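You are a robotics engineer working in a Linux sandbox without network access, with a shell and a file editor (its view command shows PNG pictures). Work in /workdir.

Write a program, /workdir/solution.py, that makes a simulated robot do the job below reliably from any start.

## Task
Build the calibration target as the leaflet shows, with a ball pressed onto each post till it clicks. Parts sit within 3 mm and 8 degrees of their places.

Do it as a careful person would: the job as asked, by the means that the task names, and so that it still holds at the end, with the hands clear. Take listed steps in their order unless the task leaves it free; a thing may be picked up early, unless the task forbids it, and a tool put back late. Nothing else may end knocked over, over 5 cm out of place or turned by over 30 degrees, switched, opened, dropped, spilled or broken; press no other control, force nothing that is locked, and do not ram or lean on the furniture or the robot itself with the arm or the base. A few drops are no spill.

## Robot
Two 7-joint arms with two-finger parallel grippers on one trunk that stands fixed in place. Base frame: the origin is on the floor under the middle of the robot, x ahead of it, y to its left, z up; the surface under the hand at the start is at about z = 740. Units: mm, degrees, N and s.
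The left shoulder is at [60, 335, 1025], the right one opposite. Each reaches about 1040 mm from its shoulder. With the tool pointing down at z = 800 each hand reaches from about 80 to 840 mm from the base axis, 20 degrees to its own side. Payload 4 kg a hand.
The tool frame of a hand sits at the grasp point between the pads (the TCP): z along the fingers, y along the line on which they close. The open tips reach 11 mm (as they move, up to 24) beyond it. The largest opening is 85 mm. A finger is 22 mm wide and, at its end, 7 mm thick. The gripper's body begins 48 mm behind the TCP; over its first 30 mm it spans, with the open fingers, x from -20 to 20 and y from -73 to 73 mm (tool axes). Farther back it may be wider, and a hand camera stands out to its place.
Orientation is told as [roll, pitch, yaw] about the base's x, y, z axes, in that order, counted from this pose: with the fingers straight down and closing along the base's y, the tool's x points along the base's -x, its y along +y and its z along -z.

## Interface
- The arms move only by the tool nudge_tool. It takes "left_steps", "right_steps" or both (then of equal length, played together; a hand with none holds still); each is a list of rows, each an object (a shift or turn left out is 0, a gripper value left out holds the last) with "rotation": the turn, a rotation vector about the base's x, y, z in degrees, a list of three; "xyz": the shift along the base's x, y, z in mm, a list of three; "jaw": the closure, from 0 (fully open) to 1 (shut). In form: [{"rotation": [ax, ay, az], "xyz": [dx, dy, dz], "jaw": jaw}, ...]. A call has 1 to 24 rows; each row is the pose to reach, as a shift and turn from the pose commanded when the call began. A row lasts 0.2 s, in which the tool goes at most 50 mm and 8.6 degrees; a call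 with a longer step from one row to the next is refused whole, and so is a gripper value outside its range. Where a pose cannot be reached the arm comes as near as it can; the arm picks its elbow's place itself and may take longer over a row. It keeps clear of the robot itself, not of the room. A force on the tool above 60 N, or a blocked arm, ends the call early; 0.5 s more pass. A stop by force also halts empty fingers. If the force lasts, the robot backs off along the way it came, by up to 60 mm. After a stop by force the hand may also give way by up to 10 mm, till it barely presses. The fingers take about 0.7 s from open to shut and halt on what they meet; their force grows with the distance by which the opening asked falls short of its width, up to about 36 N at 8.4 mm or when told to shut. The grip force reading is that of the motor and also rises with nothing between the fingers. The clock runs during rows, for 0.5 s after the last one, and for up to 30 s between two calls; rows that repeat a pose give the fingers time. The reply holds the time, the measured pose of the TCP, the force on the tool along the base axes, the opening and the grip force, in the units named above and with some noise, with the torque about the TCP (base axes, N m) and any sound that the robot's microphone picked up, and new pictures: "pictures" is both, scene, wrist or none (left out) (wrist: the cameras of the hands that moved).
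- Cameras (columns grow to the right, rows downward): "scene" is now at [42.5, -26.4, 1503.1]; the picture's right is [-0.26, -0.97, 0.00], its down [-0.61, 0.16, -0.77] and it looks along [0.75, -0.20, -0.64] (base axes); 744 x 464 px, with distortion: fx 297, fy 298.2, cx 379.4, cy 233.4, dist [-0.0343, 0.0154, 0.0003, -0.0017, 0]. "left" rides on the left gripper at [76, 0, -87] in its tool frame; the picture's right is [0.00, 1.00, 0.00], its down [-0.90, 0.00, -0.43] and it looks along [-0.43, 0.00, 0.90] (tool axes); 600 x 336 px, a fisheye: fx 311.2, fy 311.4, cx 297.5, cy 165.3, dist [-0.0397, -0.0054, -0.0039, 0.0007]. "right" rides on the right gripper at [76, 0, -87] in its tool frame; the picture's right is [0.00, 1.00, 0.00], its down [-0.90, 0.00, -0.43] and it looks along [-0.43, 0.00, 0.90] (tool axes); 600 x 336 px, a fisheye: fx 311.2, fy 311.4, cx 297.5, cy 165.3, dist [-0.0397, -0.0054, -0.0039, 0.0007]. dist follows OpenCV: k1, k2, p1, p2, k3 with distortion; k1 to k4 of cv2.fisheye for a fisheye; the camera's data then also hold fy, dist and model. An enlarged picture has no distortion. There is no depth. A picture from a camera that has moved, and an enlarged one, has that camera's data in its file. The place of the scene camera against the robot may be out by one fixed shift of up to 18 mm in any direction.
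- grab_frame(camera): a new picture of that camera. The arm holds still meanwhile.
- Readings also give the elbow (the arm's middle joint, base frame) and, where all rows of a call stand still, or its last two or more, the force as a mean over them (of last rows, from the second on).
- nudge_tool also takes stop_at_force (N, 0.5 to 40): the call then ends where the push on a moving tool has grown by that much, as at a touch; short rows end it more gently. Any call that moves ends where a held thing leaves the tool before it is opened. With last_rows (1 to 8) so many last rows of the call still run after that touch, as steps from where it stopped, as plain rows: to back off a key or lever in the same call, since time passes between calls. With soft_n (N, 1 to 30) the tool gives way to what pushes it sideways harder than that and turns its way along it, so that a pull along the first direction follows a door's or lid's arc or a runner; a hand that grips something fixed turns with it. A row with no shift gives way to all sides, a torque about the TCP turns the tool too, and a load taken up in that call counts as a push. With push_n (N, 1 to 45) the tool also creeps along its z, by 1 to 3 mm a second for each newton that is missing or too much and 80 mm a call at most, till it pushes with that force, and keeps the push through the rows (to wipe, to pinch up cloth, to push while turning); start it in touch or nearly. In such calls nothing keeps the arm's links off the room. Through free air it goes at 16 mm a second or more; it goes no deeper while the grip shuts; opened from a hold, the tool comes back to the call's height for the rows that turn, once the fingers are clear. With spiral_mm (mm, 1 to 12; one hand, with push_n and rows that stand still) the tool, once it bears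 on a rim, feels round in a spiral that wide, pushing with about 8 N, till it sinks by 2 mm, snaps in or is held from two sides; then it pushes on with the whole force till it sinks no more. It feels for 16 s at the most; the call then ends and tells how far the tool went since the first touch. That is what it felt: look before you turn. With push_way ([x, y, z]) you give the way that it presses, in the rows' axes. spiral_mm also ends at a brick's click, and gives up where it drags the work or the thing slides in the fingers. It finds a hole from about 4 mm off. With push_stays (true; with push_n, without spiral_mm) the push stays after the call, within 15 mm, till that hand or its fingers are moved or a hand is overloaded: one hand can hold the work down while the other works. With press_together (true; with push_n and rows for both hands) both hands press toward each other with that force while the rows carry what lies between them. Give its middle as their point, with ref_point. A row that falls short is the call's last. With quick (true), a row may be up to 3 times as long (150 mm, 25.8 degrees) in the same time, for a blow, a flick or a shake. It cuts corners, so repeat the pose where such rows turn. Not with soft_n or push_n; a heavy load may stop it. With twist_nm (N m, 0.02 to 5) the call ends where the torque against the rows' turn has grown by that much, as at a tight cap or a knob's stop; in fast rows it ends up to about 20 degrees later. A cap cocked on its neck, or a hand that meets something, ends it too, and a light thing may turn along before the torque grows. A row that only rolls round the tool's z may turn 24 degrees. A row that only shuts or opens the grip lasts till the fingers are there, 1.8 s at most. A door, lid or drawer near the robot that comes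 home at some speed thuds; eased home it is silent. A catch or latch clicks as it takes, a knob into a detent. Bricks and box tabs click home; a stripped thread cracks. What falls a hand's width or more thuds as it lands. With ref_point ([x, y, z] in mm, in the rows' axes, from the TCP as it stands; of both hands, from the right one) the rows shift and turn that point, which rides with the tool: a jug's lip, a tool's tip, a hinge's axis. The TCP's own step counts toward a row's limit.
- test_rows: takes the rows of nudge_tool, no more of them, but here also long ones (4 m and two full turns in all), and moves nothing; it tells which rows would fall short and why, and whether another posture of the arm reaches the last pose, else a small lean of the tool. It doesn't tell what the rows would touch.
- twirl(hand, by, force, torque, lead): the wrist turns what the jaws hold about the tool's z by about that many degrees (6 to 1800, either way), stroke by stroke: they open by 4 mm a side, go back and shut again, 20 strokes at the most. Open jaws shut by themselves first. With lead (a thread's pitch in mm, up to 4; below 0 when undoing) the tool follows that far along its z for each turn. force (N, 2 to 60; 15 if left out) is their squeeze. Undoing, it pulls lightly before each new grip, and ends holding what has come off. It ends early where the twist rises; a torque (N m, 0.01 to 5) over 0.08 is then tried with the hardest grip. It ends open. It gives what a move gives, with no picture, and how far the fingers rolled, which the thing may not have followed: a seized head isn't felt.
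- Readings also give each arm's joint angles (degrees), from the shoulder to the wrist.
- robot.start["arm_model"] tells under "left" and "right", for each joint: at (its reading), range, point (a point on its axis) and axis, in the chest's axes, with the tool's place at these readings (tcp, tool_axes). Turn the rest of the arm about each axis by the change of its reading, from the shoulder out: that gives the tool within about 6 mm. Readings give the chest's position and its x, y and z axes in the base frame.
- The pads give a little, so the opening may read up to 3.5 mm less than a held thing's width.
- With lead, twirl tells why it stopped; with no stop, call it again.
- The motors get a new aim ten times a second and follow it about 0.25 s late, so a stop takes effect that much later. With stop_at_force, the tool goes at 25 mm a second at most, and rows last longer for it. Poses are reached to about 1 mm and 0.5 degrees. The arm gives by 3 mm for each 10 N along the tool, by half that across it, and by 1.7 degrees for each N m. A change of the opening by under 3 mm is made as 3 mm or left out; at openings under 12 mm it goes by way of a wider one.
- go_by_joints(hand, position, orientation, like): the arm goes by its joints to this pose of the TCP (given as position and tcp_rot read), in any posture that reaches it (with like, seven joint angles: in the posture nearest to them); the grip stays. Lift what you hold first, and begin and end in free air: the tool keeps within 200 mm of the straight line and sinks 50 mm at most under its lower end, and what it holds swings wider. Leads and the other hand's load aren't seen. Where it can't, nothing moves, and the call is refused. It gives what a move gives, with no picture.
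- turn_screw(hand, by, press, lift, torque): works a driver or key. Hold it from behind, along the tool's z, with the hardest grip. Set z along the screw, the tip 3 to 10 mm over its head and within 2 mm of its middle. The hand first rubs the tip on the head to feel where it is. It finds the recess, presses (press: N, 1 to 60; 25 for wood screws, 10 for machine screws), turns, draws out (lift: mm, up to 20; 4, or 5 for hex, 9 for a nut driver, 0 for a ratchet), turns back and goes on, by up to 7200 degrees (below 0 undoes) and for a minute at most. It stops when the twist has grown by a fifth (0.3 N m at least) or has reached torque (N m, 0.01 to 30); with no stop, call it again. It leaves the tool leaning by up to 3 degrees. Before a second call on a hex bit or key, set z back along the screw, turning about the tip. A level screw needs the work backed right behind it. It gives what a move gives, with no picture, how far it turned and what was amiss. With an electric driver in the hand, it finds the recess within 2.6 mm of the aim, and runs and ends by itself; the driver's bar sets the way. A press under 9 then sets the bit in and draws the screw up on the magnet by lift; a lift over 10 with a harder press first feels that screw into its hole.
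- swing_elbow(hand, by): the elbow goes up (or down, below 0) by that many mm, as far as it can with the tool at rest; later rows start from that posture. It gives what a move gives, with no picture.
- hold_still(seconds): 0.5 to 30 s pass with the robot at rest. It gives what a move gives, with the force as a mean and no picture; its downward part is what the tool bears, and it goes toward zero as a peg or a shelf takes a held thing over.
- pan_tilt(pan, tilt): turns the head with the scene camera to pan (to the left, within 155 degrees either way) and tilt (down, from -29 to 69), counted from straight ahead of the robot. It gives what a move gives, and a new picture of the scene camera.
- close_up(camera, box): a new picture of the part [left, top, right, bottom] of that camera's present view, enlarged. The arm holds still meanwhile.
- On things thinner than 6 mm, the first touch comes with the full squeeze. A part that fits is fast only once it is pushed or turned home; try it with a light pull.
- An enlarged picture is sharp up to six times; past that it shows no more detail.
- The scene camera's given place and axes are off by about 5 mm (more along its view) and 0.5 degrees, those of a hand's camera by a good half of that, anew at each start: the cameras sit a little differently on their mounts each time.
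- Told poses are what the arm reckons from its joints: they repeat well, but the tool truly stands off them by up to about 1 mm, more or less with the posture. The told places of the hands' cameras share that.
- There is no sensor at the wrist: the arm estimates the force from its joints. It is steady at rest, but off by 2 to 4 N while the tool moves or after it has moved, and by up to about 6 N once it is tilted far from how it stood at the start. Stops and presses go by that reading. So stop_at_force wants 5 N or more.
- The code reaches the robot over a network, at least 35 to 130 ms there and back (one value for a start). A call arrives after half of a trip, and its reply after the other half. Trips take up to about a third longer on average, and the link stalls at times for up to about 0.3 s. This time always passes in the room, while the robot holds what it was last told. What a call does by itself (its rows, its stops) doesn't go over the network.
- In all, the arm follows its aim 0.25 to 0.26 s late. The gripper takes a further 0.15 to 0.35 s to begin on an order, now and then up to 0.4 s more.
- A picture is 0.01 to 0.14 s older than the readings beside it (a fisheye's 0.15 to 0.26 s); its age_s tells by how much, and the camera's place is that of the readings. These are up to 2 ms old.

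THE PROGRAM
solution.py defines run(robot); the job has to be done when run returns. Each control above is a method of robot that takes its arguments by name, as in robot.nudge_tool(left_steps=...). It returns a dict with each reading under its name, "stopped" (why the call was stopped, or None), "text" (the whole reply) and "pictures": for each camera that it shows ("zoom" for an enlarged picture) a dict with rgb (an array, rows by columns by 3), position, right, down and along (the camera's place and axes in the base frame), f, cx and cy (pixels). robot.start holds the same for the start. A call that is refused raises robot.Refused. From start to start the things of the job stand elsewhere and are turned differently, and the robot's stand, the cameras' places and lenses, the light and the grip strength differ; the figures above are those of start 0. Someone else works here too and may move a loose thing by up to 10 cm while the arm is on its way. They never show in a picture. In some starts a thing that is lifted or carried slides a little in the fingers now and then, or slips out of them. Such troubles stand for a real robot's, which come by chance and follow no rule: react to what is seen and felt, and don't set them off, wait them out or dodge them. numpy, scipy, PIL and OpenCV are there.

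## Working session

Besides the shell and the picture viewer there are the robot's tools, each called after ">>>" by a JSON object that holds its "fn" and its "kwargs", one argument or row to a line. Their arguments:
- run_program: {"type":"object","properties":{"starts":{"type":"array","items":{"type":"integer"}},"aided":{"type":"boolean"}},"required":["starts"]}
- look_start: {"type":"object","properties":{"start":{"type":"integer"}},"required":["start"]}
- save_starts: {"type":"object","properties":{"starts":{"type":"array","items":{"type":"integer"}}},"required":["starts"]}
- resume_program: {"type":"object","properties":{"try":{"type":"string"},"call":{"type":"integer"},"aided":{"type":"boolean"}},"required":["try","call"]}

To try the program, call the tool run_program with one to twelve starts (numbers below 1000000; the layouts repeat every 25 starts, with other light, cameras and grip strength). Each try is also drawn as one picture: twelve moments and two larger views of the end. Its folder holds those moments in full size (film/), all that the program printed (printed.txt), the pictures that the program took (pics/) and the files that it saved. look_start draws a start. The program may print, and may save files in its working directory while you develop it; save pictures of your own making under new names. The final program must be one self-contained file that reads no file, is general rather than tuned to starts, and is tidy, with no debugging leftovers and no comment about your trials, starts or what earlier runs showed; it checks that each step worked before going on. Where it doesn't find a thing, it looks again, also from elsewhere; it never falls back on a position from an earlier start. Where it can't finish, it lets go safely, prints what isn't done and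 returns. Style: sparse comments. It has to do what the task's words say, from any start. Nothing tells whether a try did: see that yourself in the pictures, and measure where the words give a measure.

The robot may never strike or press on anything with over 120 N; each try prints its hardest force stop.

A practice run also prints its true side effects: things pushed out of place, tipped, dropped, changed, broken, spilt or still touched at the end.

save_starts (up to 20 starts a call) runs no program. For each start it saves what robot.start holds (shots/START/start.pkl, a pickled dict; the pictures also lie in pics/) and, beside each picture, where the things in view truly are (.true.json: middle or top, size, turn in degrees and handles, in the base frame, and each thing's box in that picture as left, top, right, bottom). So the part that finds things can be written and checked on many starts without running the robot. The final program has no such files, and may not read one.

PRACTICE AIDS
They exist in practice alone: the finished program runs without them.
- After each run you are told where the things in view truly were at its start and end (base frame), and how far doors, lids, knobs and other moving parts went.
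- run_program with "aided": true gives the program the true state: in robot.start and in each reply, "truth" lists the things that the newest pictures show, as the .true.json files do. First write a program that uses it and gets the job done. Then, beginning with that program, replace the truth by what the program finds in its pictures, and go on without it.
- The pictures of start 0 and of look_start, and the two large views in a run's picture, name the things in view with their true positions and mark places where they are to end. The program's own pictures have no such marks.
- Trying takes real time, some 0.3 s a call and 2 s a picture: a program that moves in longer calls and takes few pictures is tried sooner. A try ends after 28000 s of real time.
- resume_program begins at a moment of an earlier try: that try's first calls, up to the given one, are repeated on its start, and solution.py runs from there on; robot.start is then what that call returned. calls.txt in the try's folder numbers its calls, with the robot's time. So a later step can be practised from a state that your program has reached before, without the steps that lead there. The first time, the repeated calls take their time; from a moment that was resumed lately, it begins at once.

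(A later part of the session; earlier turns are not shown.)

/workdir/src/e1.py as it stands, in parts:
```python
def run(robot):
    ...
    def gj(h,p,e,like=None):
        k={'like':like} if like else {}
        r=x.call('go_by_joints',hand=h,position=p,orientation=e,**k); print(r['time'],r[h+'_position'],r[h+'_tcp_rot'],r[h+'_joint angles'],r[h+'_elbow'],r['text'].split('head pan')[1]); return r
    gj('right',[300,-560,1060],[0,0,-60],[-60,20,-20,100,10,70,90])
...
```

View /workdir/pics/m.png

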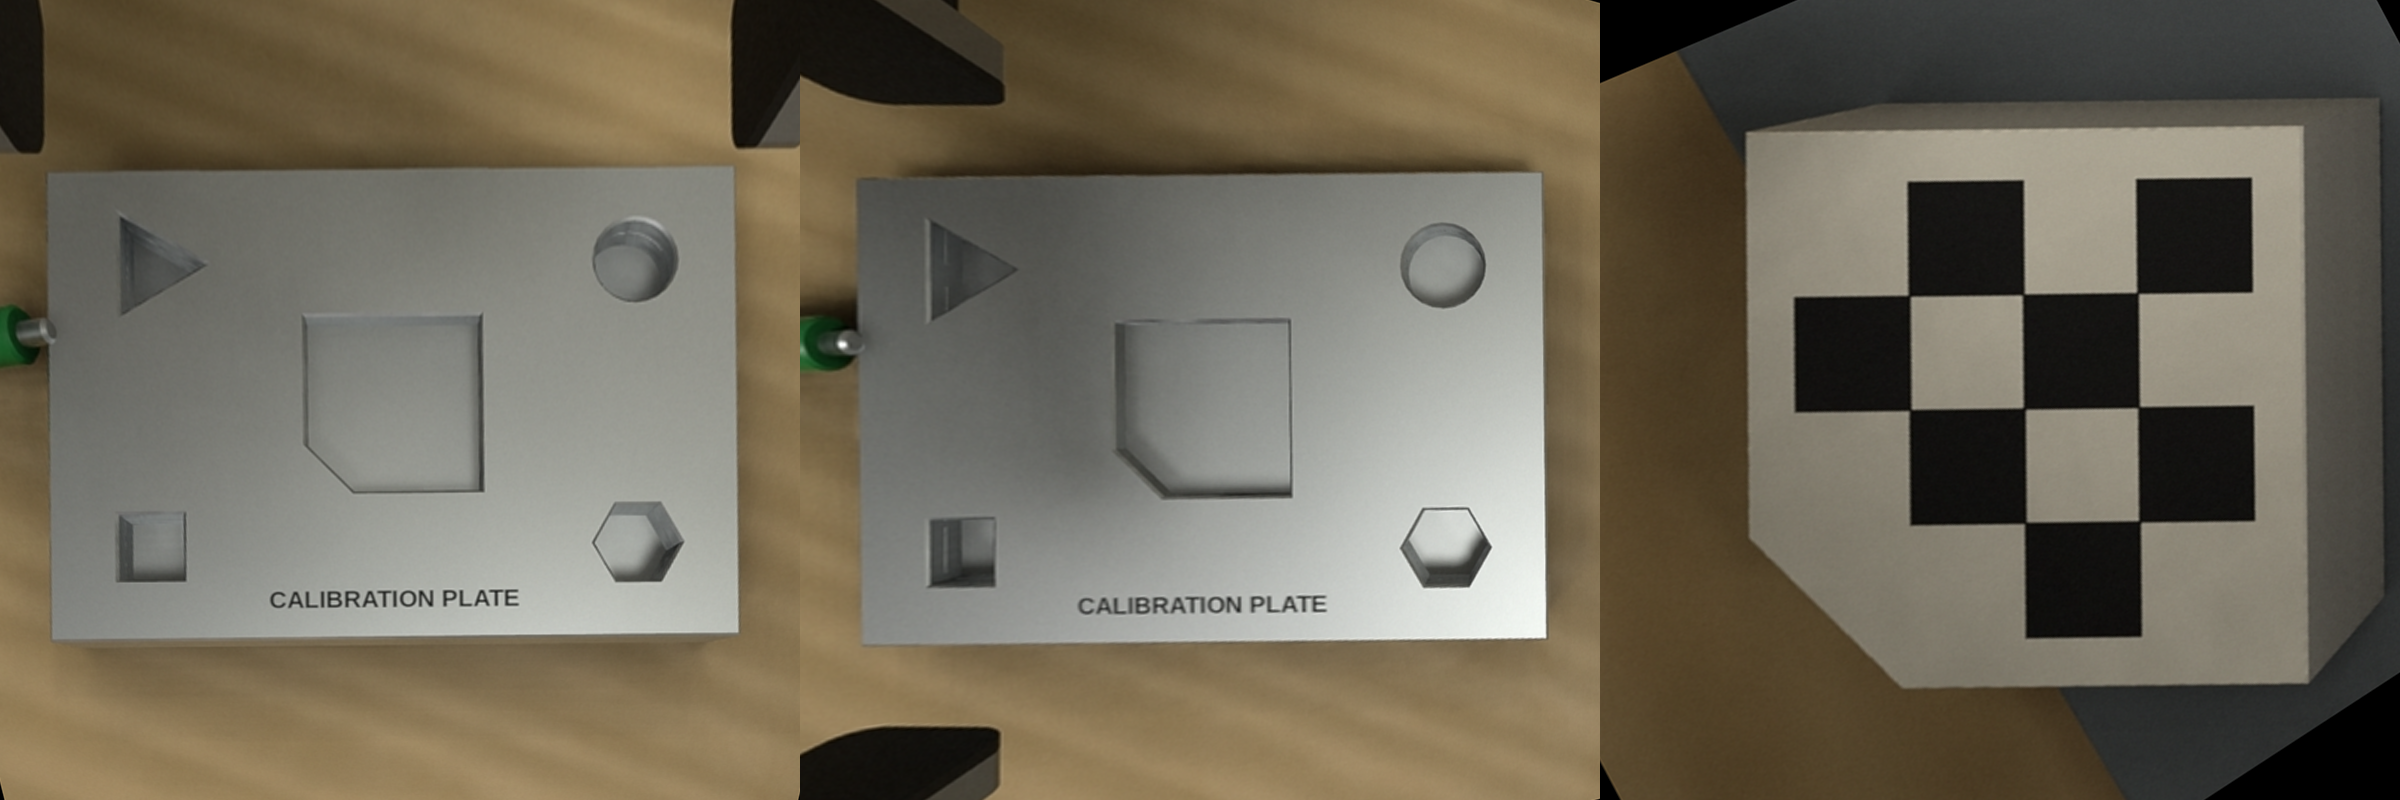

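```bash
cd /workdir; cat > src/10_base.py <<'E'
"""Builds the calibration target: tile, four posts, then a ball pressed onto each post."""
import cv2
import numpy as np
from scipy import ndimage
from scipy.spatial import ConvexHull
from scipy.spatial.transform import Rotation

# ---------------------------------------------------------------- geometry

X, Y, Z = np.eye(3)
DOWN = np.diag([-1.0, 1.0, -1.0])
HANDS = ("left", "right")


class Trouble(Exception):
    """A step did not work."""


def unit(v):
    return v / (np.linalg.norm(v, axis=-1, keepdims=True) + 1e-12)


def turn(vector):
    return Rotation.from_rotvec(np.array(vector, float), degrees=True).as_matrix()


def turn_of(R):
    return Rotation.from_matrix(R).as_rotvec(degrees=True)


def angle(a, b):
    return np.degrees(np.arccos(np.clip(np.sum(unit(a) * unit(b), -1), -1, 1)))


def swing(a, b):
    """The shortest rotation that takes direction a to b."""
    axis = np.cross(a, b)
    return turn(unit(axis if np.linalg.norm(axis) > 1e-9 else np.cross(a, [0.6, 0.8, 0])) * angle(a, b))


def wrap(degrees, period=360.0):
    return (degrees + period / 2) % period - period / 2


def pose(p=(0, 0, 0), R=None):
    p, R = np.asarray(p, float), np.eye(3) if R is None else R
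    T = np.zeros(np.broadcast_shapes(p.shape[:-1], R.shape[:-2]) + (4, 4))
    T[..., :3, :3], T[..., :3, 3], T[..., 3, 3] = R, p, 1
    return T


def inv(T):
    return np.linalg.inv(T)


def place(T, points):
    return np.asarray(points) @ np.swapaxes(T[..., :3, :3], -1, -2) + (T[..., None, :3, 3] if T.ndim > 2 else T[:3, 3])


def shifted(T, d):
    return pose(T[..., :3, 3] + d, T[..., :3, :3])


def heading(T):
    return np.degrees(np.arctan2(T[1, 0], T[0, 0]))


def tilt(T):
    return angle(T[..., :3, 2], Z)


def ngon(n, inradius, first=0.0):
    a = np.radians(first + 360.0 * np.arange(n) / n)
    return inradius / np.cos(np.pi / n) * np.c_[np.cos(a), np.sin(a)]


def disc(radius, n=24):
    return ngon(n, radius * (1 + np.cos(np.pi / n)) / 2)


def rectangle(length, width):
    return np.array([[1, 1], [-1, 1], [-1, -1], [1, -1]]) * [length / 2, width / 2]


def grown(outline, by):
    """A convex, anticlockwise outline with its sides moved outward."""
    along = unit(np.roll(outline, -1, 0) - outline)
    a = np.c_[along[:, 1], -along[:, 0]]
    b = np.roll(a, 1, 0)
    return outline + by * (a + b) / (1 + np.sum(a * b, 1))[:, None]


def at_height(outline, z):
    return np.c_[outline, np.full(len(outline), z)]


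def corners(low, high):
    return np.array([[x, y, z] for x in (low[0], high[0]) for y in (low[1], high[1]) for z in (low[2], high[2])], float)


E
cat > src/20_shapes.py <<'E'
# ---------------------------------------------------------------- shapes of the things

PLATE_SIZE, PLATE_HEIGHT = (176.0, 120.0), 22.0
SOCKET_DEPTH, POCKET_DEPTH = 14.0, 8.0
FOOT_HEIGHT, SHAFT_RADIUS, PIN_RADIUS, PIN_LENGTH = 16.0, 7.0, 3.0, 8.0
TILE_OUTLINE = np.array([[22.0, 22], [-22, 22], [-22, -10], [-10, -22], [22, -22]])
TILE_HEIGHT, SQUARE = 18.0, 9.0
BLACK_SQUARES = SQUARE * (np.array([[1, 3], [3, 3], [0, 2], [2, 2], [1, 1], [3, 1], [2, 0]]) - 1.5)
BALL_RADIUS, BALL_FLAT, BALL_HOLE = 14.0, 12.0, 3.2
BOARD_SIZE, BOARD_HEIGHT = 220.0, 9.0
RIM = 0.9
# Length, outline of the foot, its symmetry in degrees and the socket's place on the plate.
POSTS = {
    "blue": (90.0, disc(10.0), 15.0, (62.0, 36.0)),
    "green": (74.0, ngon(3, 7.0), 120.0, (-62.0, 36.0)),
    "yellow": (58.0, ngon(6, 9.0), 60.0, (62.0, -36.0)),
    "red": (42.0, ngon(4, 8.0, 45), 90.0, (-62.0, -36.0)),
}


def strokes(starts, ends, spacing):
    """Points along line segments, with the index of their segment."""
    counts = np.maximum(1, np.round(np.linalg.norm(ends - starts, axis=1) / spacing)).astype(int)
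    index = np.repeat(np.arange(len(starts)), counts)
    share = np.concatenate([(np.arange(n) + 0.5) / n for n in counts])
    return starts[index] + share[:, None] * (ends - starts)[index], index


class Solid:
    """A convex body."""

    def __init__(self, points, spacing=None):
        hull = ConvexHull(points)
        self.points, self.middle = points, points.mean(0)
        self.planes = np.unique(hull.equations.round(6), axis=0)
        if spacing:
            normal = hull.equations[:, :3]
            rows = [(*np.delete(hull.simplices[i], k), i, j) for i, near in enumerate(hull.neighbors)
                    for k, j in enumerate(near) if i < j and normal[i] @ normal[j] < 0.9999]
            a, b, i, j = np.array(rows).T
            self.samples, k = strokes(points[a], points[b], spacing)
            self.along = unit(points[b] - points[a])[k]
            self.faces = np.stack([normal[i][k], normal[j][k]])

    def crossed(self, eye, points):
        """Where the rays from eye (0) through the points (1) enter the body; inf if they miss."""
        slope = (points - eye) @ self.planes[:, :3].T
        t = -(self.planes[:, :3] @ eye + self.planes[:, 3]) / np.where(np.abs(slope) < 1e-9, 1e-9, slope)
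        enter = np.where(slope < -1e-9, t, 0).max(1)
        return np.where(enter < np.where(slope < -1e-9, np.inf, t).min(1), enter, np.inf)


def prism(outline, low, high, spacing=None, bevel_low=0.0, bevel_high=0.0):
    rings = [at_height(outline, low + bevel_low), at_height(outline, high - bevel_high)]
    rings += [at_height(grown(outline, -b), z) for b, z in ((bevel_low, low), (bevel_high, high)) if b]
    return Solid(np.vstack(rings), spacing)


# Kinds of edge: any step in colour, the outline of a coloured body, the first step beyond a plain face, dark to light.
PLAIN, COLOURED, FACE, DARK = range(4)


def drawn(outline, z, spacing, kind, hole=False):
    """Edge samples round a level outline: points, tangents, ways outward and kinds."""
    ring = at_height(outline, z)
    points, k = strokes(ring, np.roll(ring, -1, 0), spacing)
    along = unit(np.roll(ring, -1, 0) - ring)[k]
    return points, along, np.cross(along, Z) * (-1 if hole else 1), np.full(len(points), kind)


def joined(parts):
    return tuple(np.concatenate(column) for column in zip(*parts))


class Shape:
    """A thing made of convex solids, with lines on its top face."""

    def __init__(self, name, solids, cover, lines=None, coloured=0):
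        self.name, self.solids, self.cover, self.lines, self.coloured = name, solids, cover, lines, coloured
        self.points = np.vstack([s.points for s in cover])
        self.middle = (self.points.min(0) + self.points.max(0)) / 2
        self.reach = np.linalg.norm(self.points - self.middle, axis=1).max()

    def edges(self, eye):
        found = [self.lines] if self.lines and eye[2] > self.lines[0][0, 2] else []
        for n, solid in enumerate(self.solids):
            facing = np.sum(solid.faces * (eye - solid.samples), -1) > 0
            outline = facing[0] != facing[1]
            keep = outline | (facing.all(0) & (np.sum(solid.faces[0] * solid.faces[1], -1) < 0.8))
            points, along, outline = solid.samples[keep], solid.along[keep], outline[keep]
            seen = np.ones(len(points), bool)
            for m, other in enumerate(self.solids):
                if m != n:
                    t = other.crossed(eye, points)
                    seen &= t > 1 - 1e-4
                    outline &= np.isinf(t) | (m >= self.coloured)
            kind = np.where(outline & (n < self.coloured), COLOURED, PLAIN)
            found.append((points[seen], along[seen], unit(points - solid.middle)[seen], kind[seen]))
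        return joined(found)


class BallShape(Shape):
    """Its origin is the sphere's centre; the flat and the hole face along -z."""

    def __init__(self):
        levels = np.linspace(-BALL_FLAT, BALL_RADIUS - 0.3, 7)
        skin = np.vstack([at_height(ngon(10, np.sqrt(BALL_RADIUS ** 2 - z * z)), z) for z in levels])
        super().__init__("ball", [], [Solid(skin)])
        self.middle, self.reach = np.zeros(3), BALL_RADIUS

    def edges(self, eye):
        radius = BALL_RADIUS - 0.04
        near = radius / np.linalg.norm(eye)
        out = unit(at_height(disc(1, 90), 0)) @ swing(Z, eye).T
        points = radius * (near * unit(eye) + np.sqrt(1 - near ** 2) * out)
        keep = points[:, 2] > -BALL_FLAT
        return points[keep], np.cross(out, unit(eye))[keep], out[keep], np.full(keep.sum(), FACE)


def post_shape(name):
    length, foot = POSTS[name][:2]
    top = length - PIN_LENGTH
    solids = [prism(foot, 0, FOOT_HEIGHT, 0.8, bevel_low=0.7),
              prism(disc(SHAFT_RADIUS), FOOT_HEIGHT, top, 1.5, bevel_high=1.0),
              prism(disc(PIN_RADIUS, 16), top, length, 1.0, bevel_high=1.0)]
    cover = [prism(grown(foot if len(foot) < 8 else ngon(10, 10.0), 0.4), 0, FOOT_HEIGHT + 0.4),
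             prism(ngon(10, SHAFT_RADIUS + 0.3), FOOT_HEIGHT, top + 0.4), prism(ngon(8, PIN_RADIUS + 0.3), top, length + 0.4)]
    return Shape(name, solids, cover, coloured=2)


def tile_shape():
    squares = [drawn(rectangle(SQUARE, SQUARE) + c, TILE_HEIGHT, 2.25, DARK) for c in BLACK_SQUARES]
    return Shape("tile", [prism(TILE_OUTLINE, 0, TILE_HEIGHT, 3.0)],
                 [prism(grown(TILE_OUTLINE, 0.4), 0, TILE_HEIGHT + 0.4)], joined(squares))


def plate_shape():
    """Its origin is the middle of its top face."""
    lines = [drawn(grown(rectangle(*PLATE_SIZE), -0.8), 0, 4.0, FACE), drawn(grown(TILE_OUTLINE, RIM), 0, 2.5, FACE, True)]
    lines += [drawn(grown(foot, RIM) + socket, 0, 1.5, FACE, True) for _, foot, _, socket in POSTS.values()]
    return Shape("plate", [], [prism(rectangle(*PLATE_SIZE), -PLATE_HEIGHT, 0)], joined(lines))


SHAPES = {s.name: s for s in [plate_shape(), tile_shape(), BallShape()] + [post_shape(n) for n in POSTS]}


E
cat > src/30_vision.py <<'E'
# ---------------------------------------------------------------- fitting shapes to pictures

def colour_share(name, rgb):
    """How surely, from 0 to 1, these colours are those of that post."""
    r, g, b = np.moveaxis(np.log(np.maximum(rgb, 0) + 8), -1, 0)
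    if name == "red":
        excess = (r - np.maximum(g, b) - 0.55) / 0.3
    elif name == "green":
        excess = (g - np.maximum(r, b) - 0.15) / 0.25
    elif name == "blue":
        excess = np.minimum((b - r - 0.45) / 0.3, (b - g - 0.15) / 0.2)
    else:
        excess = np.minimum((g - b - 0.85) / 0.35, np.minimum(0.75 - (r - g), r - g + 0.15) / 0.15)
    return np.clip(excess, 0, 1)


class View:
    """A picture without distortion, the camera's pose and the solids that may hide things in it."""

    def __init__(self, picture, T):
        self.rgb = cv2.GaussianBlur(picture["rgb"].astype(np.float32), (0, 0), 0.7)
        self.f, self.centre = picture["f"], np.array([picture["cx"], picture["cy"]]) - 0.5
        self.T, self.screens = T, []

    @property
    def eye(self):
        return self.T[:3, 3]

    def project(self, points):
        q = (points - self.eye) @ self.T[:3, :3]
        return q[..., :2] / np.maximum(q[..., 2:], 1e-3) * self.f + self.centre

    def scale(self, point):
        """Pixels to the millimetre there."""
        return self.f / max((point - self.eye) @ self.T[:3, 2], 1.0)

    def rays(self, pixels):
        flat = (np.asarray(pixels, float) - self.centre) / self.f
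        return unit(np.concatenate([flat, np.ones_like(flat[..., :1])], -1) @ self.T[:3, :3].T)

    def on_level(self, pixels, z):
        rays = self.rays(pixels)
        return self.eye + rays * (z - self.eye[2]) / np.minimum(rays[..., 2:], -1e-3)

    def inside(self, pixels, margin=2):
        return np.all((pixels > margin) & (pixels < np.array(self.rgb.shape[1::-1]) - 1 - margin), -1)

    def sample(self, pixels, image=None):
        return cv2.remap(self.rgb if image is None else image, pixels.astype(np.float32), None,
                         cv2.INTER_LINEAR, borderMode=cv2.BORDER_REPLICATE)

    def hidden(self, points):
        hidden = np.zeros(len(points), bool)
        for solid, T in self.screens:
            back = inv(T)
            hidden |= solid.crossed(place(back, self.eye), place(back, points)) < 1
        return hidden

    def silhouette(self, solids, T, mask=None):
        mask = np.zeros(self.rgb.shape[:2], np.uint8) if mask is None else mask
        for solid in solids:
            pixels = np.clip(self.project(place(T, solid.points)), -2e4, 2e4)
            cv2.fillConvexPoly(mask, cv2.convexHull(np.round(pixels * 8).astype(np.int32)), 1, shift=3)
        return mask


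class Marks:
    """The steps in colour that lie across a shape's edges, within reach (mm) of where a pose puts them."""

    def __init__(self, view, shape, T, reach):
        points, along, out, kind = shape.edges(place(inv(T), view.eye))
        world = place(T, points)
        keep = view.inside(view.project(world), 3) & ~view.hidden(world)
        self.view, self.points, self.kind = view, points[keep], kind[keep]
        self.scale = view.scale(place(T, shape.middle))
        self.count = len(self.points)
        if not self.count:
            return
        self.pixels = view.project(world[keep])
        step = view.project(place(T, self.points + 0.1 * along[keep])) - self.pixels
        self.weight = np.clip(np.linalg.norm(step, axis=1) / (0.1 * self.scale), 0.2, 1)
        tangent = unit(step)
        outward = view.project(place(T, self.points + 0.1 * out[keep])) - self.pixels
        self.normal = tangent[:, ::-1] * [1, -1]
        self.normal *= np.where(np.sum(self.normal * outward, 1) < 0, -1, 1)[:, None]
        self.offsets, self.strength = self.search(shape, tangent, int(np.ceil(max(reach * self.scale, 2.5))))

    def search(self, shape, tangent, span):
        pad = int(max(4, 1.2 * self.scale))
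        steps = np.arange(-span - pad - 2, span + pad + 3)
        line = self.pixels[:, None] + steps[None, :, None] * self.normal[:, None]
        profile = sum(self.view.sample(line + k * tangent[:, None]) for k in (-1.5, 0, 1.5)) / 3
        slope = np.gradient(profile, axis=1)
        size = np.linalg.norm(slope, axis=-1)
        contrast = size / (np.linalg.norm(profile, axis=-1) + 40)
        strength = contrast ** 2 / (contrast ** 2 + 0.012 ** 2)
        kind = self.kind[:, None]
        if shape.coloured:
            share = colour_share(shape.name, profile)
            strength *= np.where(kind == COLOURED, np.clip(np.roll(share, 3, 1) - np.roll(share, -3, 1), 0, 1), 1)
        before = np.max([np.roll(contrast, k, 1) for k in range(3, pad + 1)], 0)
        strength *= np.where(kind == FACE, 1 - 0.8 * before ** 2 / (before ** 2 + 0.018 ** 2), 1)
        strength *= np.where(kind == DARK, np.clip(slope.sum(-1) / (size + 1e-6), 0, 1) * np.clip(contrast / 0.08, 0, 1), 1)
        left, right = np.roll(size, 1, 1), np.roll(size, -1, 1)
        strength *= (size >= left) & (size > right) & (np.abs(steps) <= span)
        exact = steps + np.clip((right - left) / (2 * np.maximum(2 * size - left - right, 1e-6)), -0.5, 0.5)
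        best = np.argsort(-strength * np.exp(-0.3 * (steps / span) ** 2), 1)[:, :4]
        return np.take_along_axis(exact, best, 1), np.take_along_axis(strength, best, 1)

    def match(self, T, width):
        """For each edge point: how far (mm) the likeliest step lies, and how much that counts."""
        moved = np.sum((self.view.project(place(T, self.points)) - self.pixels) * self.normal, 1)
        miss = (self.offsets - moved[:, None]) / self.scale
        vote = self.strength / (1 + (miss / max(width, 0.8 / self.scale)) ** 2) ** 2
        best = vote.argmax(1)[:, None]
        return np.take_along_axis(miss, best, 1)[:, 0], np.take_along_axis(vote, best, 1)[:, 0]

    def slopes(self, T, pivot):
        """How the edge points move across their edges for a shift (mm) and a turn about pivot (degrees)."""
        world = place(T, self.points)
        q = (world - self.view.eye) @ self.view.T[:3, :3]
        across = np.c_[self.normal, -np.sum(self.normal * q[:, :2], 1) / q[:, 2]] * self.view.f / q[:, 2:] / self.scale
        across = across @ self.view.T[:3, :3].T
        return np.c_[across, np.radians(np.cross(world - pivot, across))]


def fit(views, shape, T, slack, reaches=(4.0, 2.0, 1.0, 0.5), axes=None, pivot=None):
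    """Moves a shape onto its edges in the views. Gives its pose, the share of edge found and the number of edge points.

    slack tells how far it may shift along (mm) and turn about (degrees) the axes.
    """
    start, pivot = T, shape.middle if pivot is None else pivot
    both = np.kron(np.eye(2), np.eye(3) if axes is None else axes)
    prior = both @ np.diag(1 / np.square(slack)) @ both.T
    for reach in reaches:
        marks = [m for m in (Marks(view, shape, T, reach) for view in views) if m.count]
        for width in (0.7, 0.55, 0.4, 0.3, 0.3):
            centre = place(T, pivot)
            gone = np.r_[centre - place(start, pivot), turn_of(T[:3, :3] @ start[:3, :3].T)]
            H, g = prior.copy(), -prior @ gone
            for m in marks:
                miss, vote = m.match(T, width * reach)
                J = m.slopes(T, centre)
                weight = vote * m.weight * np.where(m.kind == PLAIN, 0.4, 1) / (0.3 + 0.5 / m.scale) ** 2
                H += J.T @ (J * weight[:, None])
                g += J.T @ (weight * miss)
            step = np.linalg.solve(H, g)
            T = pose(centre + step[:3], turn(step[3:])) @ shifted(T, -centre)
    return (T, *agreement(views, shape, T))


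def agreement(views, shape, T):
    found = total = count = 0
    for m in (Marks(view, shape, T, 0.8) for view in views):
        if m.count:
            weight = m.weight * np.where(m.kind == PLAIN, 0.4, 1)
            found += weight @ m.match(T, max(0.45, 1.3 / m.scale))[1]
            total, count = total + weight.sum(), count + m.count
    return found / max(total, 1e-6), count


E
cat > dbg.py <<'E'
import pickle,numpy as np,cv2,glob,sys
np.set_printoptions(precision=2,suppress=True,linewidth=200)
for f in sorted(glob.glob('/workdir/src/[1-8]*.py')): exec(compile(open(f).read(),f,'exec'))
def told(d): return pose(d['position'],Rotation.from_matrix(np.array([d['right'],d['down'],d['along']]).T).as_matrix())
def overlay(view,shape,T,img=None,k=1):
    if img is None: img=cv2.resize(np.clip(view.rgb*1.2,0,255).astype(np.uint8),None,fx=k,fy=k,interpolation=cv2.INTER_CUBIC)
    m=Marks(view,shape,T,0.8)
    if m.count:
        miss,v=m.match(T,max(.45,1.3/m.scale))
        for p,w in zip(m.pixels,v):
            cv2.circle(img,tuple(np.round(((p+.5)*k-.5)*8).astype(int)),6,(0,255,0) if w>.5 else (255,0,255),-1,cv2.LINE_AA,3)
    return img
def sheet(ims,cols,out='/workdir/pics/m.png',size=None,labels=None):
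    if size: ims=[cv2.resize(i,(size,int(size*i.shape[0]/i.shape[1])),interpolation=cv2.INTER_AREA) for i in ims]
    h=max(i.shape[0] for i in ims); w=max(i.shape[1] for i in ims); rows=-(-len(ims)//cols)
    W=np.zeros((h*rows,w*cols,3),np.uint8)
    for k,i in enumerate(ims):
        i=np.ascontiguousarray(i)
        if labels: cv2.putText(i,str(labels[k]),(3,14),0,.45,(255,255,0),1)
        W[k//cols*h:k//cols*h+i.shape[0],k%cols*w:k%cols*w+i.shape[1]]=i
    cv2.imwrite(out,W[...,::-1])
def show(T): return f"{T[:3,3]} yaw {heading(T):.1f} tilt {tilt(T):.1f}"
E
cat > an3.py <<'E'
exec(open('dbg.py').read())
L=lambda n:pickle.load(open(f'runs/006_start1/{n}.pkl','rb'))
V=lambda n:View(L(n),told(L(n)))
ims=[]
def go(names,sh,T,slack,re=(6,4,2,1,.5)):
    vs=[V(n) for n in names]; T,s,c=fit(vs,SHAPES[sh],T,slack,re); print(names,show(T),s,c); ims.append(overlay(vs[0],SHAPES[sh],T)); return T
P=go(['plate_z'],'plate',pose([617,55,762],turn(Z*-72)),[9]*6)
P=go(['s_tri','s_rnd','s_sq','s_hex','s_pocket'],'plate',P,[9]*6,(1,.5))
# residual per socket
for n,c in zip(['s_rnd','s_tri','s_hex','s_sq','s_pocket'],[(62,36),(-62,36),(62,-36),(-62,-36),(0,0)]):
    m=Marks(V(n),SHAPES['plate'],P,1); miss,v=m.match(P,.4); k=np.linalg.norm(m.points[:,:2]-c,axis=1)<(20 if c[0] else 35)
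    print(n,np.median(miss[k]),miss[k].std(), np.median(miss[~k]) if (~k).any() else '')
go(['tile_z'],'tile',pose([767,-273,749],turn(Z*152)),[9]*6)
go(['red_z'],'red',pose([600,393,749],turn(Z*-78)),[9,9,9,.3,.3,9])
go(['blue_z'],'blue',pose([714,315,749],turn(Z*-78)),[9,9,9,.3,.3,9])
go(['ball_z'],'ball',pose([494,-112,752]),[9,9,9,.1,.1,.1])
for nm,c,ax in (('green',[593,174,754],[.42,-.87,.26]),('yellow',[787,472,748],[.97,.24,-.07])):
    best=None; v=V(nm+'_z')
    for r in range(0,int(POSTS[nm][2]),15):
        R=swing(Z,unit(np.array(ax)))@turn(Z*r); T=pose(c-R@Z*POSTS[nm][0]/2,R)
        o=fit([v],SHAPES[nm],T,[9]*6,(8,4,2,1,.5))
        if best is None or o[1]>best[1]: best=o
    print(nm,show(best[0]),best[1]); ims.append(overlay(v,SHAPES[nm],best[0]))
sheet([ims[i] for i in (1,2,3,4,6,7)],3)
E
time python3 an3.py
```

```text
['plate_z'] [617.01  56.99 758.82] yaw -71.4 tilt 0.2 0.6982905650091408 415
['s_tri', 's_rnd', 's_sq', 's_hex', 's_pocket'] [617.01  56.99 758.66] yaw -71.5 tilt 0.2 0.6960339052909551 370
s_rnd -0.01905526513173306 0.05888659967061571 0.003458430868544882
s_tri -0.08940658214868322 0.07492495911163005 0.02346890511892883
s_hex -0.33814026046874923 0.05020163132459538 0.03767651549091425
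s_sq -0.09225323318058974 0.12390928597853483 -0.008746804729848661
s_pocket -0.08117668513316421 0.035862466548247186 
['tile_z'] [ 764.57 -271.38  751.13] yaw 152.6 tilt 0.7 0.940847954901966 218
['red_z'] [599.92 394.29 745.9 ] yaw -77.9 tilt 0.1 0.7276044298731491 279
['blue_z'] [717.88 316.76 742.05] yaw -71.5 tilt 0.2 0.5292853525479636 319
['ball_z'] [ 491.11 -110.58  754.63] yaw -0.0 tilt 0.0 0.6305412543307598 90
green [584.12 210.45 742.67] yaw 107.4 tilt 76.0 0.6539064702148306
yellow [758.01 466.66 749.9 ] yaw 112.5 tilt 95.0 0.7359190181926069
real	0m1.358s
user	0m1.280s
sys	0m0.139s
```

View /workdir/pics/m.png

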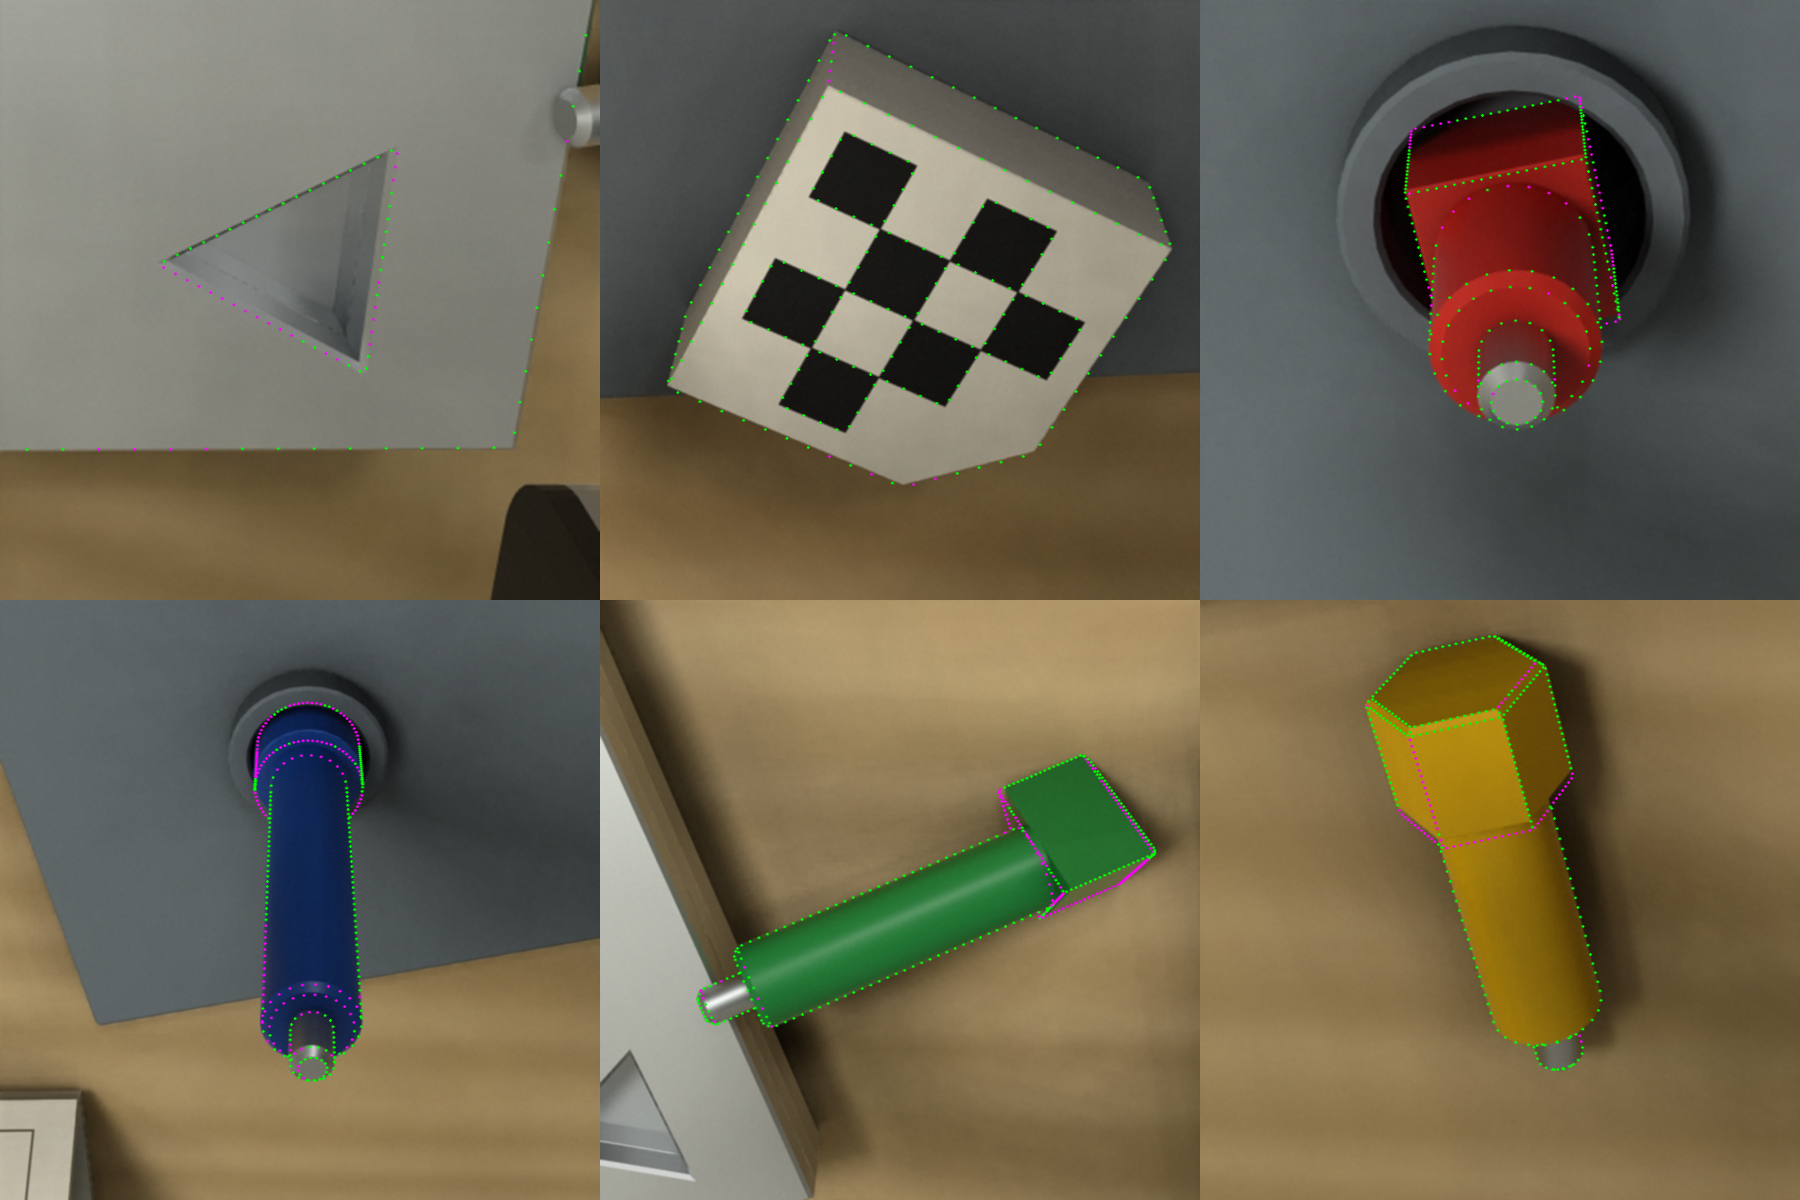

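```bash
cd /workdir; cat > src/40_arm.py <<'E'
# ---------------------------------------------------------------- the robot

CAMERA_MOUNT = pose([76.0, 0, -87], turn(Y * -25.5) @ turn(Z * 90))
FULL_OPENING = 85.0


def tip_depth(opening):
    """How far the fingertips reach beyond the TCP."""
    return 11 + np.sqrt(57.15 ** 2 - (opening / 2 - 5.5) ** 2) - 43.5


def finger_solids(opening):
    half, tip = opening / 2, tip_depth(opening)
    pad = corners([-11, half, tip - 38], [11, half + 7.5, tip])
    back = np.vstack([corners([-8, half + 7, tip - 16], [8, half + 8, tip - 15]), corners([-14, half + 2, tip - 46], [14, half + 15, tip - 36])])
    links = np.vstack([corners([-14, half + 8, tip - 52], [14, half + 30, tip - 36]), corners([-20, half + 4, tip - 52], [20, half + 14, tip - 38]),
                       corners([-20, 8, -100], [20, 68, -78])])
    return [Solid(points * [1, side, 1]) for side in (1, -1) for points in (pad, back, links)]


BODY_SOLIDS = [Solid(corners([-20, -20, -80], [20, 20, -48])), prism(disc(39, 12), -142, -78), prism(disc(47, 12), -355, -142),
               Solid(corners([-56, -19, -132], [-30, 19, -86])), Solid(corners([30, -47, -186], [84, 47, -137])),
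               Solid(place(CAMERA_MOUNT, corners([-14, -14, -27], [14, 14, 1])))]


def skin(solids, spacing):
    """Points on the surfaces of solids."""
    points = []
    for solid in solids:
        for a, b, c in solid.points[ConvexHull(solid.points).simplices]:
            n = int(max(np.linalg.norm([b - a, c - a, c - b], axis=1)) / spacing) + 1
            points += [a + (i * (b - a) + j * (c - a)) / n for i in range(n + 1) for j in range(n + 1 - i)]
    points = np.vstack([s.points for s in solids] + [np.array(points)])
    count = sum(len(s.points) for s in solids)
    first = np.unique(np.round(points[count:] / spacing), axis=0, return_index=True)[1]
    return np.vstack([points[:count], points[count:][first]])


BODY_SKIN = skin(BODY_SOLIDS, 14.0)


@functools.cache
def hand_skin(opening):
    fingers = finger_solids(opening)
    return np.vstack([skin(fingers[0::3], 5.0), skin(fingers[1::3] + fingers[2::3], 11.0), BODY_SKIN])


def lean_and_yaw(R):
    lean = swing(-Z, R[:, 2])
    return turn_of(lean), heading(lean.T @ R @ DOWN)


def between(A, B, extra_yaw=0.0, step=40.0, step_turn=7.0):
    """Tool poses from A (left out) to B."""
    (lean_a, yaw_a), (lean_b, yaw_b) = lean_and_yaw(A[:3, :3]), lean_and_yaw(B[:3, :3])
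    way, lean, yaw = B[:3, 3] - A[:3, 3], lean_b - lean_a, wrap(yaw_b - yaw_a) + extra_yaw
    n = int(max(np.linalg.norm(way) / step, (np.linalg.norm(lean) + abs(yaw)) / step_turn)) + 1
    s = np.arange(1, n + 1)[:, None] / n
    return pose(A[:3, 3] + s * way, turn(lean_a + s * lean) @ turn((yaw_a + s * yaw) * Z) @ DOWN)


def pixel_box(lens, points, T, shape):
    """The box round these points in a picture of that lens at pose T, kept inside the picture."""
    q = place(inv(T), points)
    radius = np.hypot(q[:, 0], q[:, 1])
    ray = np.arctan2(radius, q[:, 2])
    k = lens["dist"]
    if lens["model"] == "fisheye":
        bent = ray * (1 + k[0] * ray ** 2 + k[1] * ray ** 4)
    else:
        flat = np.tan(np.minimum(ray, 1.1))
        bent = flat * (1 + k[0] * flat ** 2 + k[1] * flat ** 4)
    pixels = q[:, :2] * (bent / (radius + 1e-9))[:, None] * lens["f"] + [lens["cx"], lens["cy"]]
    size = np.array(lens["rgb"].shape[1::-1])
    middle = np.clip((pixels.min(0) + pixels.max(0)) / 2, 10, size - 10)
    half = np.maximum(np.ptp(pixels, axis=0) / 2, 20)
    half = np.maximum(half, half[::-1] * [shape, 1 / shape]) if shape else half
    half = np.minimum(half, np.minimum(middle, size - middle))
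    return np.r_[middle - half, middle + half].tolist()


def told_pose(picture):
    axes = np.array([picture["right"], picture["down"], picture["along"]]).T
    return pose(picture["position"], Rotation.from_matrix(axes).as_matrix())


class Link:
    """The robot's controls, and its latest readings."""

    def __init__(self, robot):
        self.robot, self.readings = robot, dict(robot.start)

    def __call__(self, control, **arguments):
        try:
            reply = getattr(self.robot, control)(**arguments)
        except self.robot.Refused as refusal:
            raise Trouble(f"{control} was refused: {refusal}")
        self.readings.update(reply)
        return reply


class Arm:
    UPPER, FORE, WRIST = 420.8, 314.3, 309.5
    SWIVELS = (20.0, 0.0, 45.0)

    def __init__(self, link, name):
        self.link, self.name, self.side = link, name, 1 if name == "left" else -1
        self.lens = link.robot.start["pictures"][name]
        self.shoulder = np.add(link.readings["chest position"], link.robot.start["arm_model"][name]["point"][1])
        self.mount, self.calibrated = CAMERA_MOUNT, False
        self.part = self.grip = None

    def reading(self, what):
        return np.array(self.link.readings[f"{self.name}_{what}"], float)

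    @property
    def pose(self):
        return pose(self.reading("position"), Rotation.from_euler("xyz", self.reading("tcp_rot"), degrees=True).as_matrix() @ DOWN)

    @property
    def opening(self):
        return float(self.reading("gripper_width"))

    def joints(self, T, swivel):
        """Joint angles for tool poses with the elbow swung outward from the top, and the elbow's height."""
        R = T[..., :3, :3] @ np.diag([-1.0, -1, 1])
        wrist = T[..., :3, 3] - self.WRIST * R[..., 2] - self.shoulder
        span = np.linalg.norm(wrist, axis=-1, keepdims=True)
        line = wrist / span
        up = unit(Z - line * line[..., 2:])
        aside = np.cos(np.radians(swivel)) * up + np.sin(np.radians(swivel)) * self.side * np.cross(up, line)
        spread = np.clip((self.UPPER ** 2 + span ** 2 - self.FORE ** 2) / (2 * self.UPPER * span), -1, 0.99999)
        upper = spread * line + np.sqrt(1 - spread ** 2) * aside
        fore = unit(wrist - self.UPPER * upper)
        hinge = unit(np.cross(upper, fore))
        level = unit(np.cross(Z, upper))
        M = np.stack([np.cross(hinge, fore), hinge, fore], -2) @ R
        q = np.degrees(np.stack([
            -np.arctan2(upper[..., 1], upper[..., 0]), np.arccos(upper[..., 2]),
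            np.arctan2(np.sum(np.cross(level, hinge) * upper, -1), np.sum(level * hinge, -1)),
            np.arccos(np.clip((span[..., 0] ** 2 - self.UPPER ** 2 - self.FORE ** 2) / (2 * self.UPPER * self.FORE), -1, 1)),
            np.arctan2(M[..., 1, 2], M[..., 0, 2]), np.arccos(np.clip(M[..., 2, 2], -1, 1)),
            np.arctan2(M[..., 2, 1], -M[..., 2, 0])], -1))
        q[..., 0::2] *= self.side
        return q, self.shoulder[2] + self.UPPER * upper[..., 2]

    def margins(self, T, swivel, roll=True):
        q = self.joints(T, swivel)[0]
        room = [q[..., 3] - 15, 143 - q[..., 3], 116 - q[..., 5], q[..., 5] - 10, 170 - np.abs(q[..., 4])]
        return np.min(room + ([165 - np.abs(q[..., 6])] if roll else []), 0)

    def ease(self, T, roll=True):
        """Degrees left to the nearest joint limit at these tool poses."""
        return np.max([self.margins(T, s, roll) - abs(s - self.SWIVELS[0]) / 5 for s in self.SWIVELS], 0)

    def posture(self, T):
        return self.joints(T, max(self.SWIVELS, key=lambda s: min(self.margins(T, s), 25) - abs(s - self.SWIVELS[0]) / 5))

    def path(self, start, stations):
        """Tool poses from start through the stations, turning the way round that the last joint allows."""
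        roll, poses = self.reading("joint angles")[6], []
        for goal in stations:
            options = []
            for extra in (0, 360, -360):
                way = between(start, goal, extra)
                rolls = np.unwrap(self.joints(np.r_[[start], way], self.SWIVELS[0])[0][:, 6], period=360)
                end = rolls[-1] - rolls[0] + roll + wrap(rolls[0] - roll)
                options.append((abs(end - self.posture(goal)[0][6]), way, end))
            _, way, roll = min(options, key=lambda option: option[0])
            poses.append(way)
            start = goal
        return np.concatenate(poses)

    def follow(self, poses, jaw=None, **options):
        """Runs through the poses, a row each. Gives the last reply."""
        base = self.pose
        for first in range(0, len(poses), 24):
            chunk = poses[first:first + 24]
            rows = [{"xyz": (T[:3, 3] - base[:3, 3]).tolist(), "rotation": turn_of(T[:3, :3] @ base[:3, :3].T).tolist()} for T in chunk]
            if jaw is not None:
                rows[0]["jaw"] = jaw
            reply = self.link("nudge_tool", **{self.name + "_steps": rows}, **options)
            base = chunk[-1]
            if reply["stopped"] or not self.is_at(base, 4.0, 2.0):
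                break
        return reply

    def move(self, goal, step=40.0, **options):
        return self.follow(between(self.pose, goal, step=step), **options)

    def is_at(self, T, distance=3.0, degrees=1.5):
        now = self.pose
        return np.linalg.norm(now[:3, 3] - T[:3, 3]) < distance and np.linalg.norm(turn_of(now[:3, :3] @ T[:3, :3].T)) < degrees

    def jump(self, goal):
        """Goes to a pose in free air by the joints, into the preferred posture."""
        angles = Rotation.from_matrix(goal[:3, :3] @ DOWN).as_euler("xyz", degrees=True)
        return self.link("go_by_joints", hand=self.name, position=goal[:3, 3].tolist(), orientation=angles.tolist(),
                         like=self.posture(goal)[0].tolist())

    def set_opening(self, opening):
        return self.link("nudge_tool", **{self.name + "_steps": [{"jaw": self.jaw(opening)}]})

    @staticmethod
    def jaw(opening):
        return float(np.clip(1 - opening / FULL_OPENING, 0, 1))

    def settle(self):
        return self.link("hold_still", seconds=0.5)

    def look(self, points):
        """An enlarged picture of these points by the hand's camera."""
        T = self.pose @ self.mount
        picture = self.link("close_up", camera=self.name, box=pixel_box(self.lens, points, T, 1))["pictures"]["zoom"]
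        view = View(picture, T)
        view.screens = [(solid, self.pose) for solid in finger_solids(max(self.opening - 1, 0)) + BODY_SOLIDS[:2]]
        return view


E
sed -i 's/^import cv2$/import functools\n\nimport cv2/' src/10_base.py
cat > src/devlog.py <<'E'
import pickle as _pk, copy as _cp, time as _tm
class _Rec:
    def __init__(s,robot):
        s._r=robot; s.start=robot.start; s.Refused=robot.Refused; s._f=open('log.pkl','wb'); _pk.dump(robot.start,s._f); s._f.flush(); s.n=0
    def __getattr__(s,name):
        def call(**k):
            s.n+=1
            try: r=getattr(s._r,name)(**k)
            except s.Refused as e:
                _pk.dump((name,k,str(e)),s._f); s._f.flush(); raise
            _pk.dump((name,k,r),s._f); s._f.flush(); return r
        return call
_run=run
def run(robot):
    np.set_printoptions(precision=2,suppress=True,linewidth=200)
    _run(_Rec(robot))
E
cat > src/e2.py <<'E'
def run(robot):
    link=Link(robot); arms={h:Arm(link,h) for h in HANDS}
    for a in arms.values():
        park=pose([300,560*a.side,1060],turn(Z*75*a.side)@DOWN)
        a.follow(a.path(a.pose,[park])); print(a.name,a.is_at(park),a.reading('joint angles'),a.posture(park)[0])
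    r=link('pan_tilt',pan=0,tilt=51); lens=r['pictures']['scene']; f=lens['f']
    for i in (-1,1):
        for j in (-1,1):
            c=np.array([lens['cx']+i*f*.375,lens['cy']+j*f*.22]); h=np.array([.385,.24])*f
            link('close_up',camera='scene',box=np.r_[c-h,c+h].tolist())
    th={}
    for t in r['truth']+robot.start['truth']: th[(t['name'],tuple(t['centre']))]=t
    pl=[t for t in th.values() if t['name']=='socket plate'][0]
    for a in arms.values():
        c=np.array(pl['centre'])+[0,0,11]
        for k,(yaw,d) in enumerate(((20*a.side,[-30,0,150]),(110*a.side,[-40,0,150]))):
            T=pose(c+d,turn(Z*yaw)@DOWN)
            a.follow(a.path(a.pose,[T])); a.settle(); print(a.name,a.is_at(T),a.reading('joint angles'),a.posture(T)[0])
            a.look(place(pose(c,turn(Z*pl['yaw'])),corners([-95,-65,0],[95,65,0])))
            if k==0:
                for s in (1,-1): a.look(place(a.pose,corners([-14,s*46-10,-28],[14,s*46+10,14])))
        park=pose([300,560*a.side,1060],turn(Z*75*a.side)@DOWN)
        a.follow(a.path(a.pose,[park]))
E
cat > mk.sh <<'E'
#!/bin/bash
cd /workdir
if [ "$1" = final ]; then cat src/[1-8]*.py > solution.py; else cat src/[1-8]*.py ${1:+src/$1.py} src/devlog.py > solution.py; fi
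python3 -c "import runpy;runpy.run_path('solution.py')" && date
E
chmod +x mk.sh; ./mk.sh e2; cat > an4.py <<'E'
exec(open('dbg.py').read())
class R: pass
for s in (0,1):
    r=R(); r.start=pickle.load(open(f'shots/{s}/start.pkl','rb')); l=Link(r)
    for h in HANDS:
        a=Arm(l,h); q=a.reading('joint angles')
        sw=min(range(-30,90),key=lambda w:np.abs(a.joints(a.pose,w)[0]-q).sum()); print(h,sw,q,a.joints(a.pose,sw)[0])
print(CAMERA_MOUNT, len(hand_skin(30)))
E
python3 an4.py
```

```text
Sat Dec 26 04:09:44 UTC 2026
left 23 [ -4.8  32.3 -41.   80.8  21.3  74.8 142.6] [ -4.31  31.27 -40.85  81.34  20.58  74.96 142.28]
right 36 [-28.9  30.7 -68.6  79.4  28.4  88.4 142.6] [-29.22  29.14 -68.75  80.07  27.06  88.59 142.53]
left 44 [-41.6  36.8 -74.4  80.5  35.3  88.5 149.7] [-42.39  35.23 -74.91  81.34  33.86  88.54 149.67]
right 22 [  0.   32.2 -38.2  74.4  19.6  79.8 142.8] [  0.63  31.4  -37.94  74.91  18.99  79.95 142.39]
[[  0.    -0.9   -0.43  76.  ]
 [  1.     0.     0.     0.  ]
 [  0.    -0.43   0.9  -87.  ]
 [  0.     0.     0.     1.  ]] 1379
```

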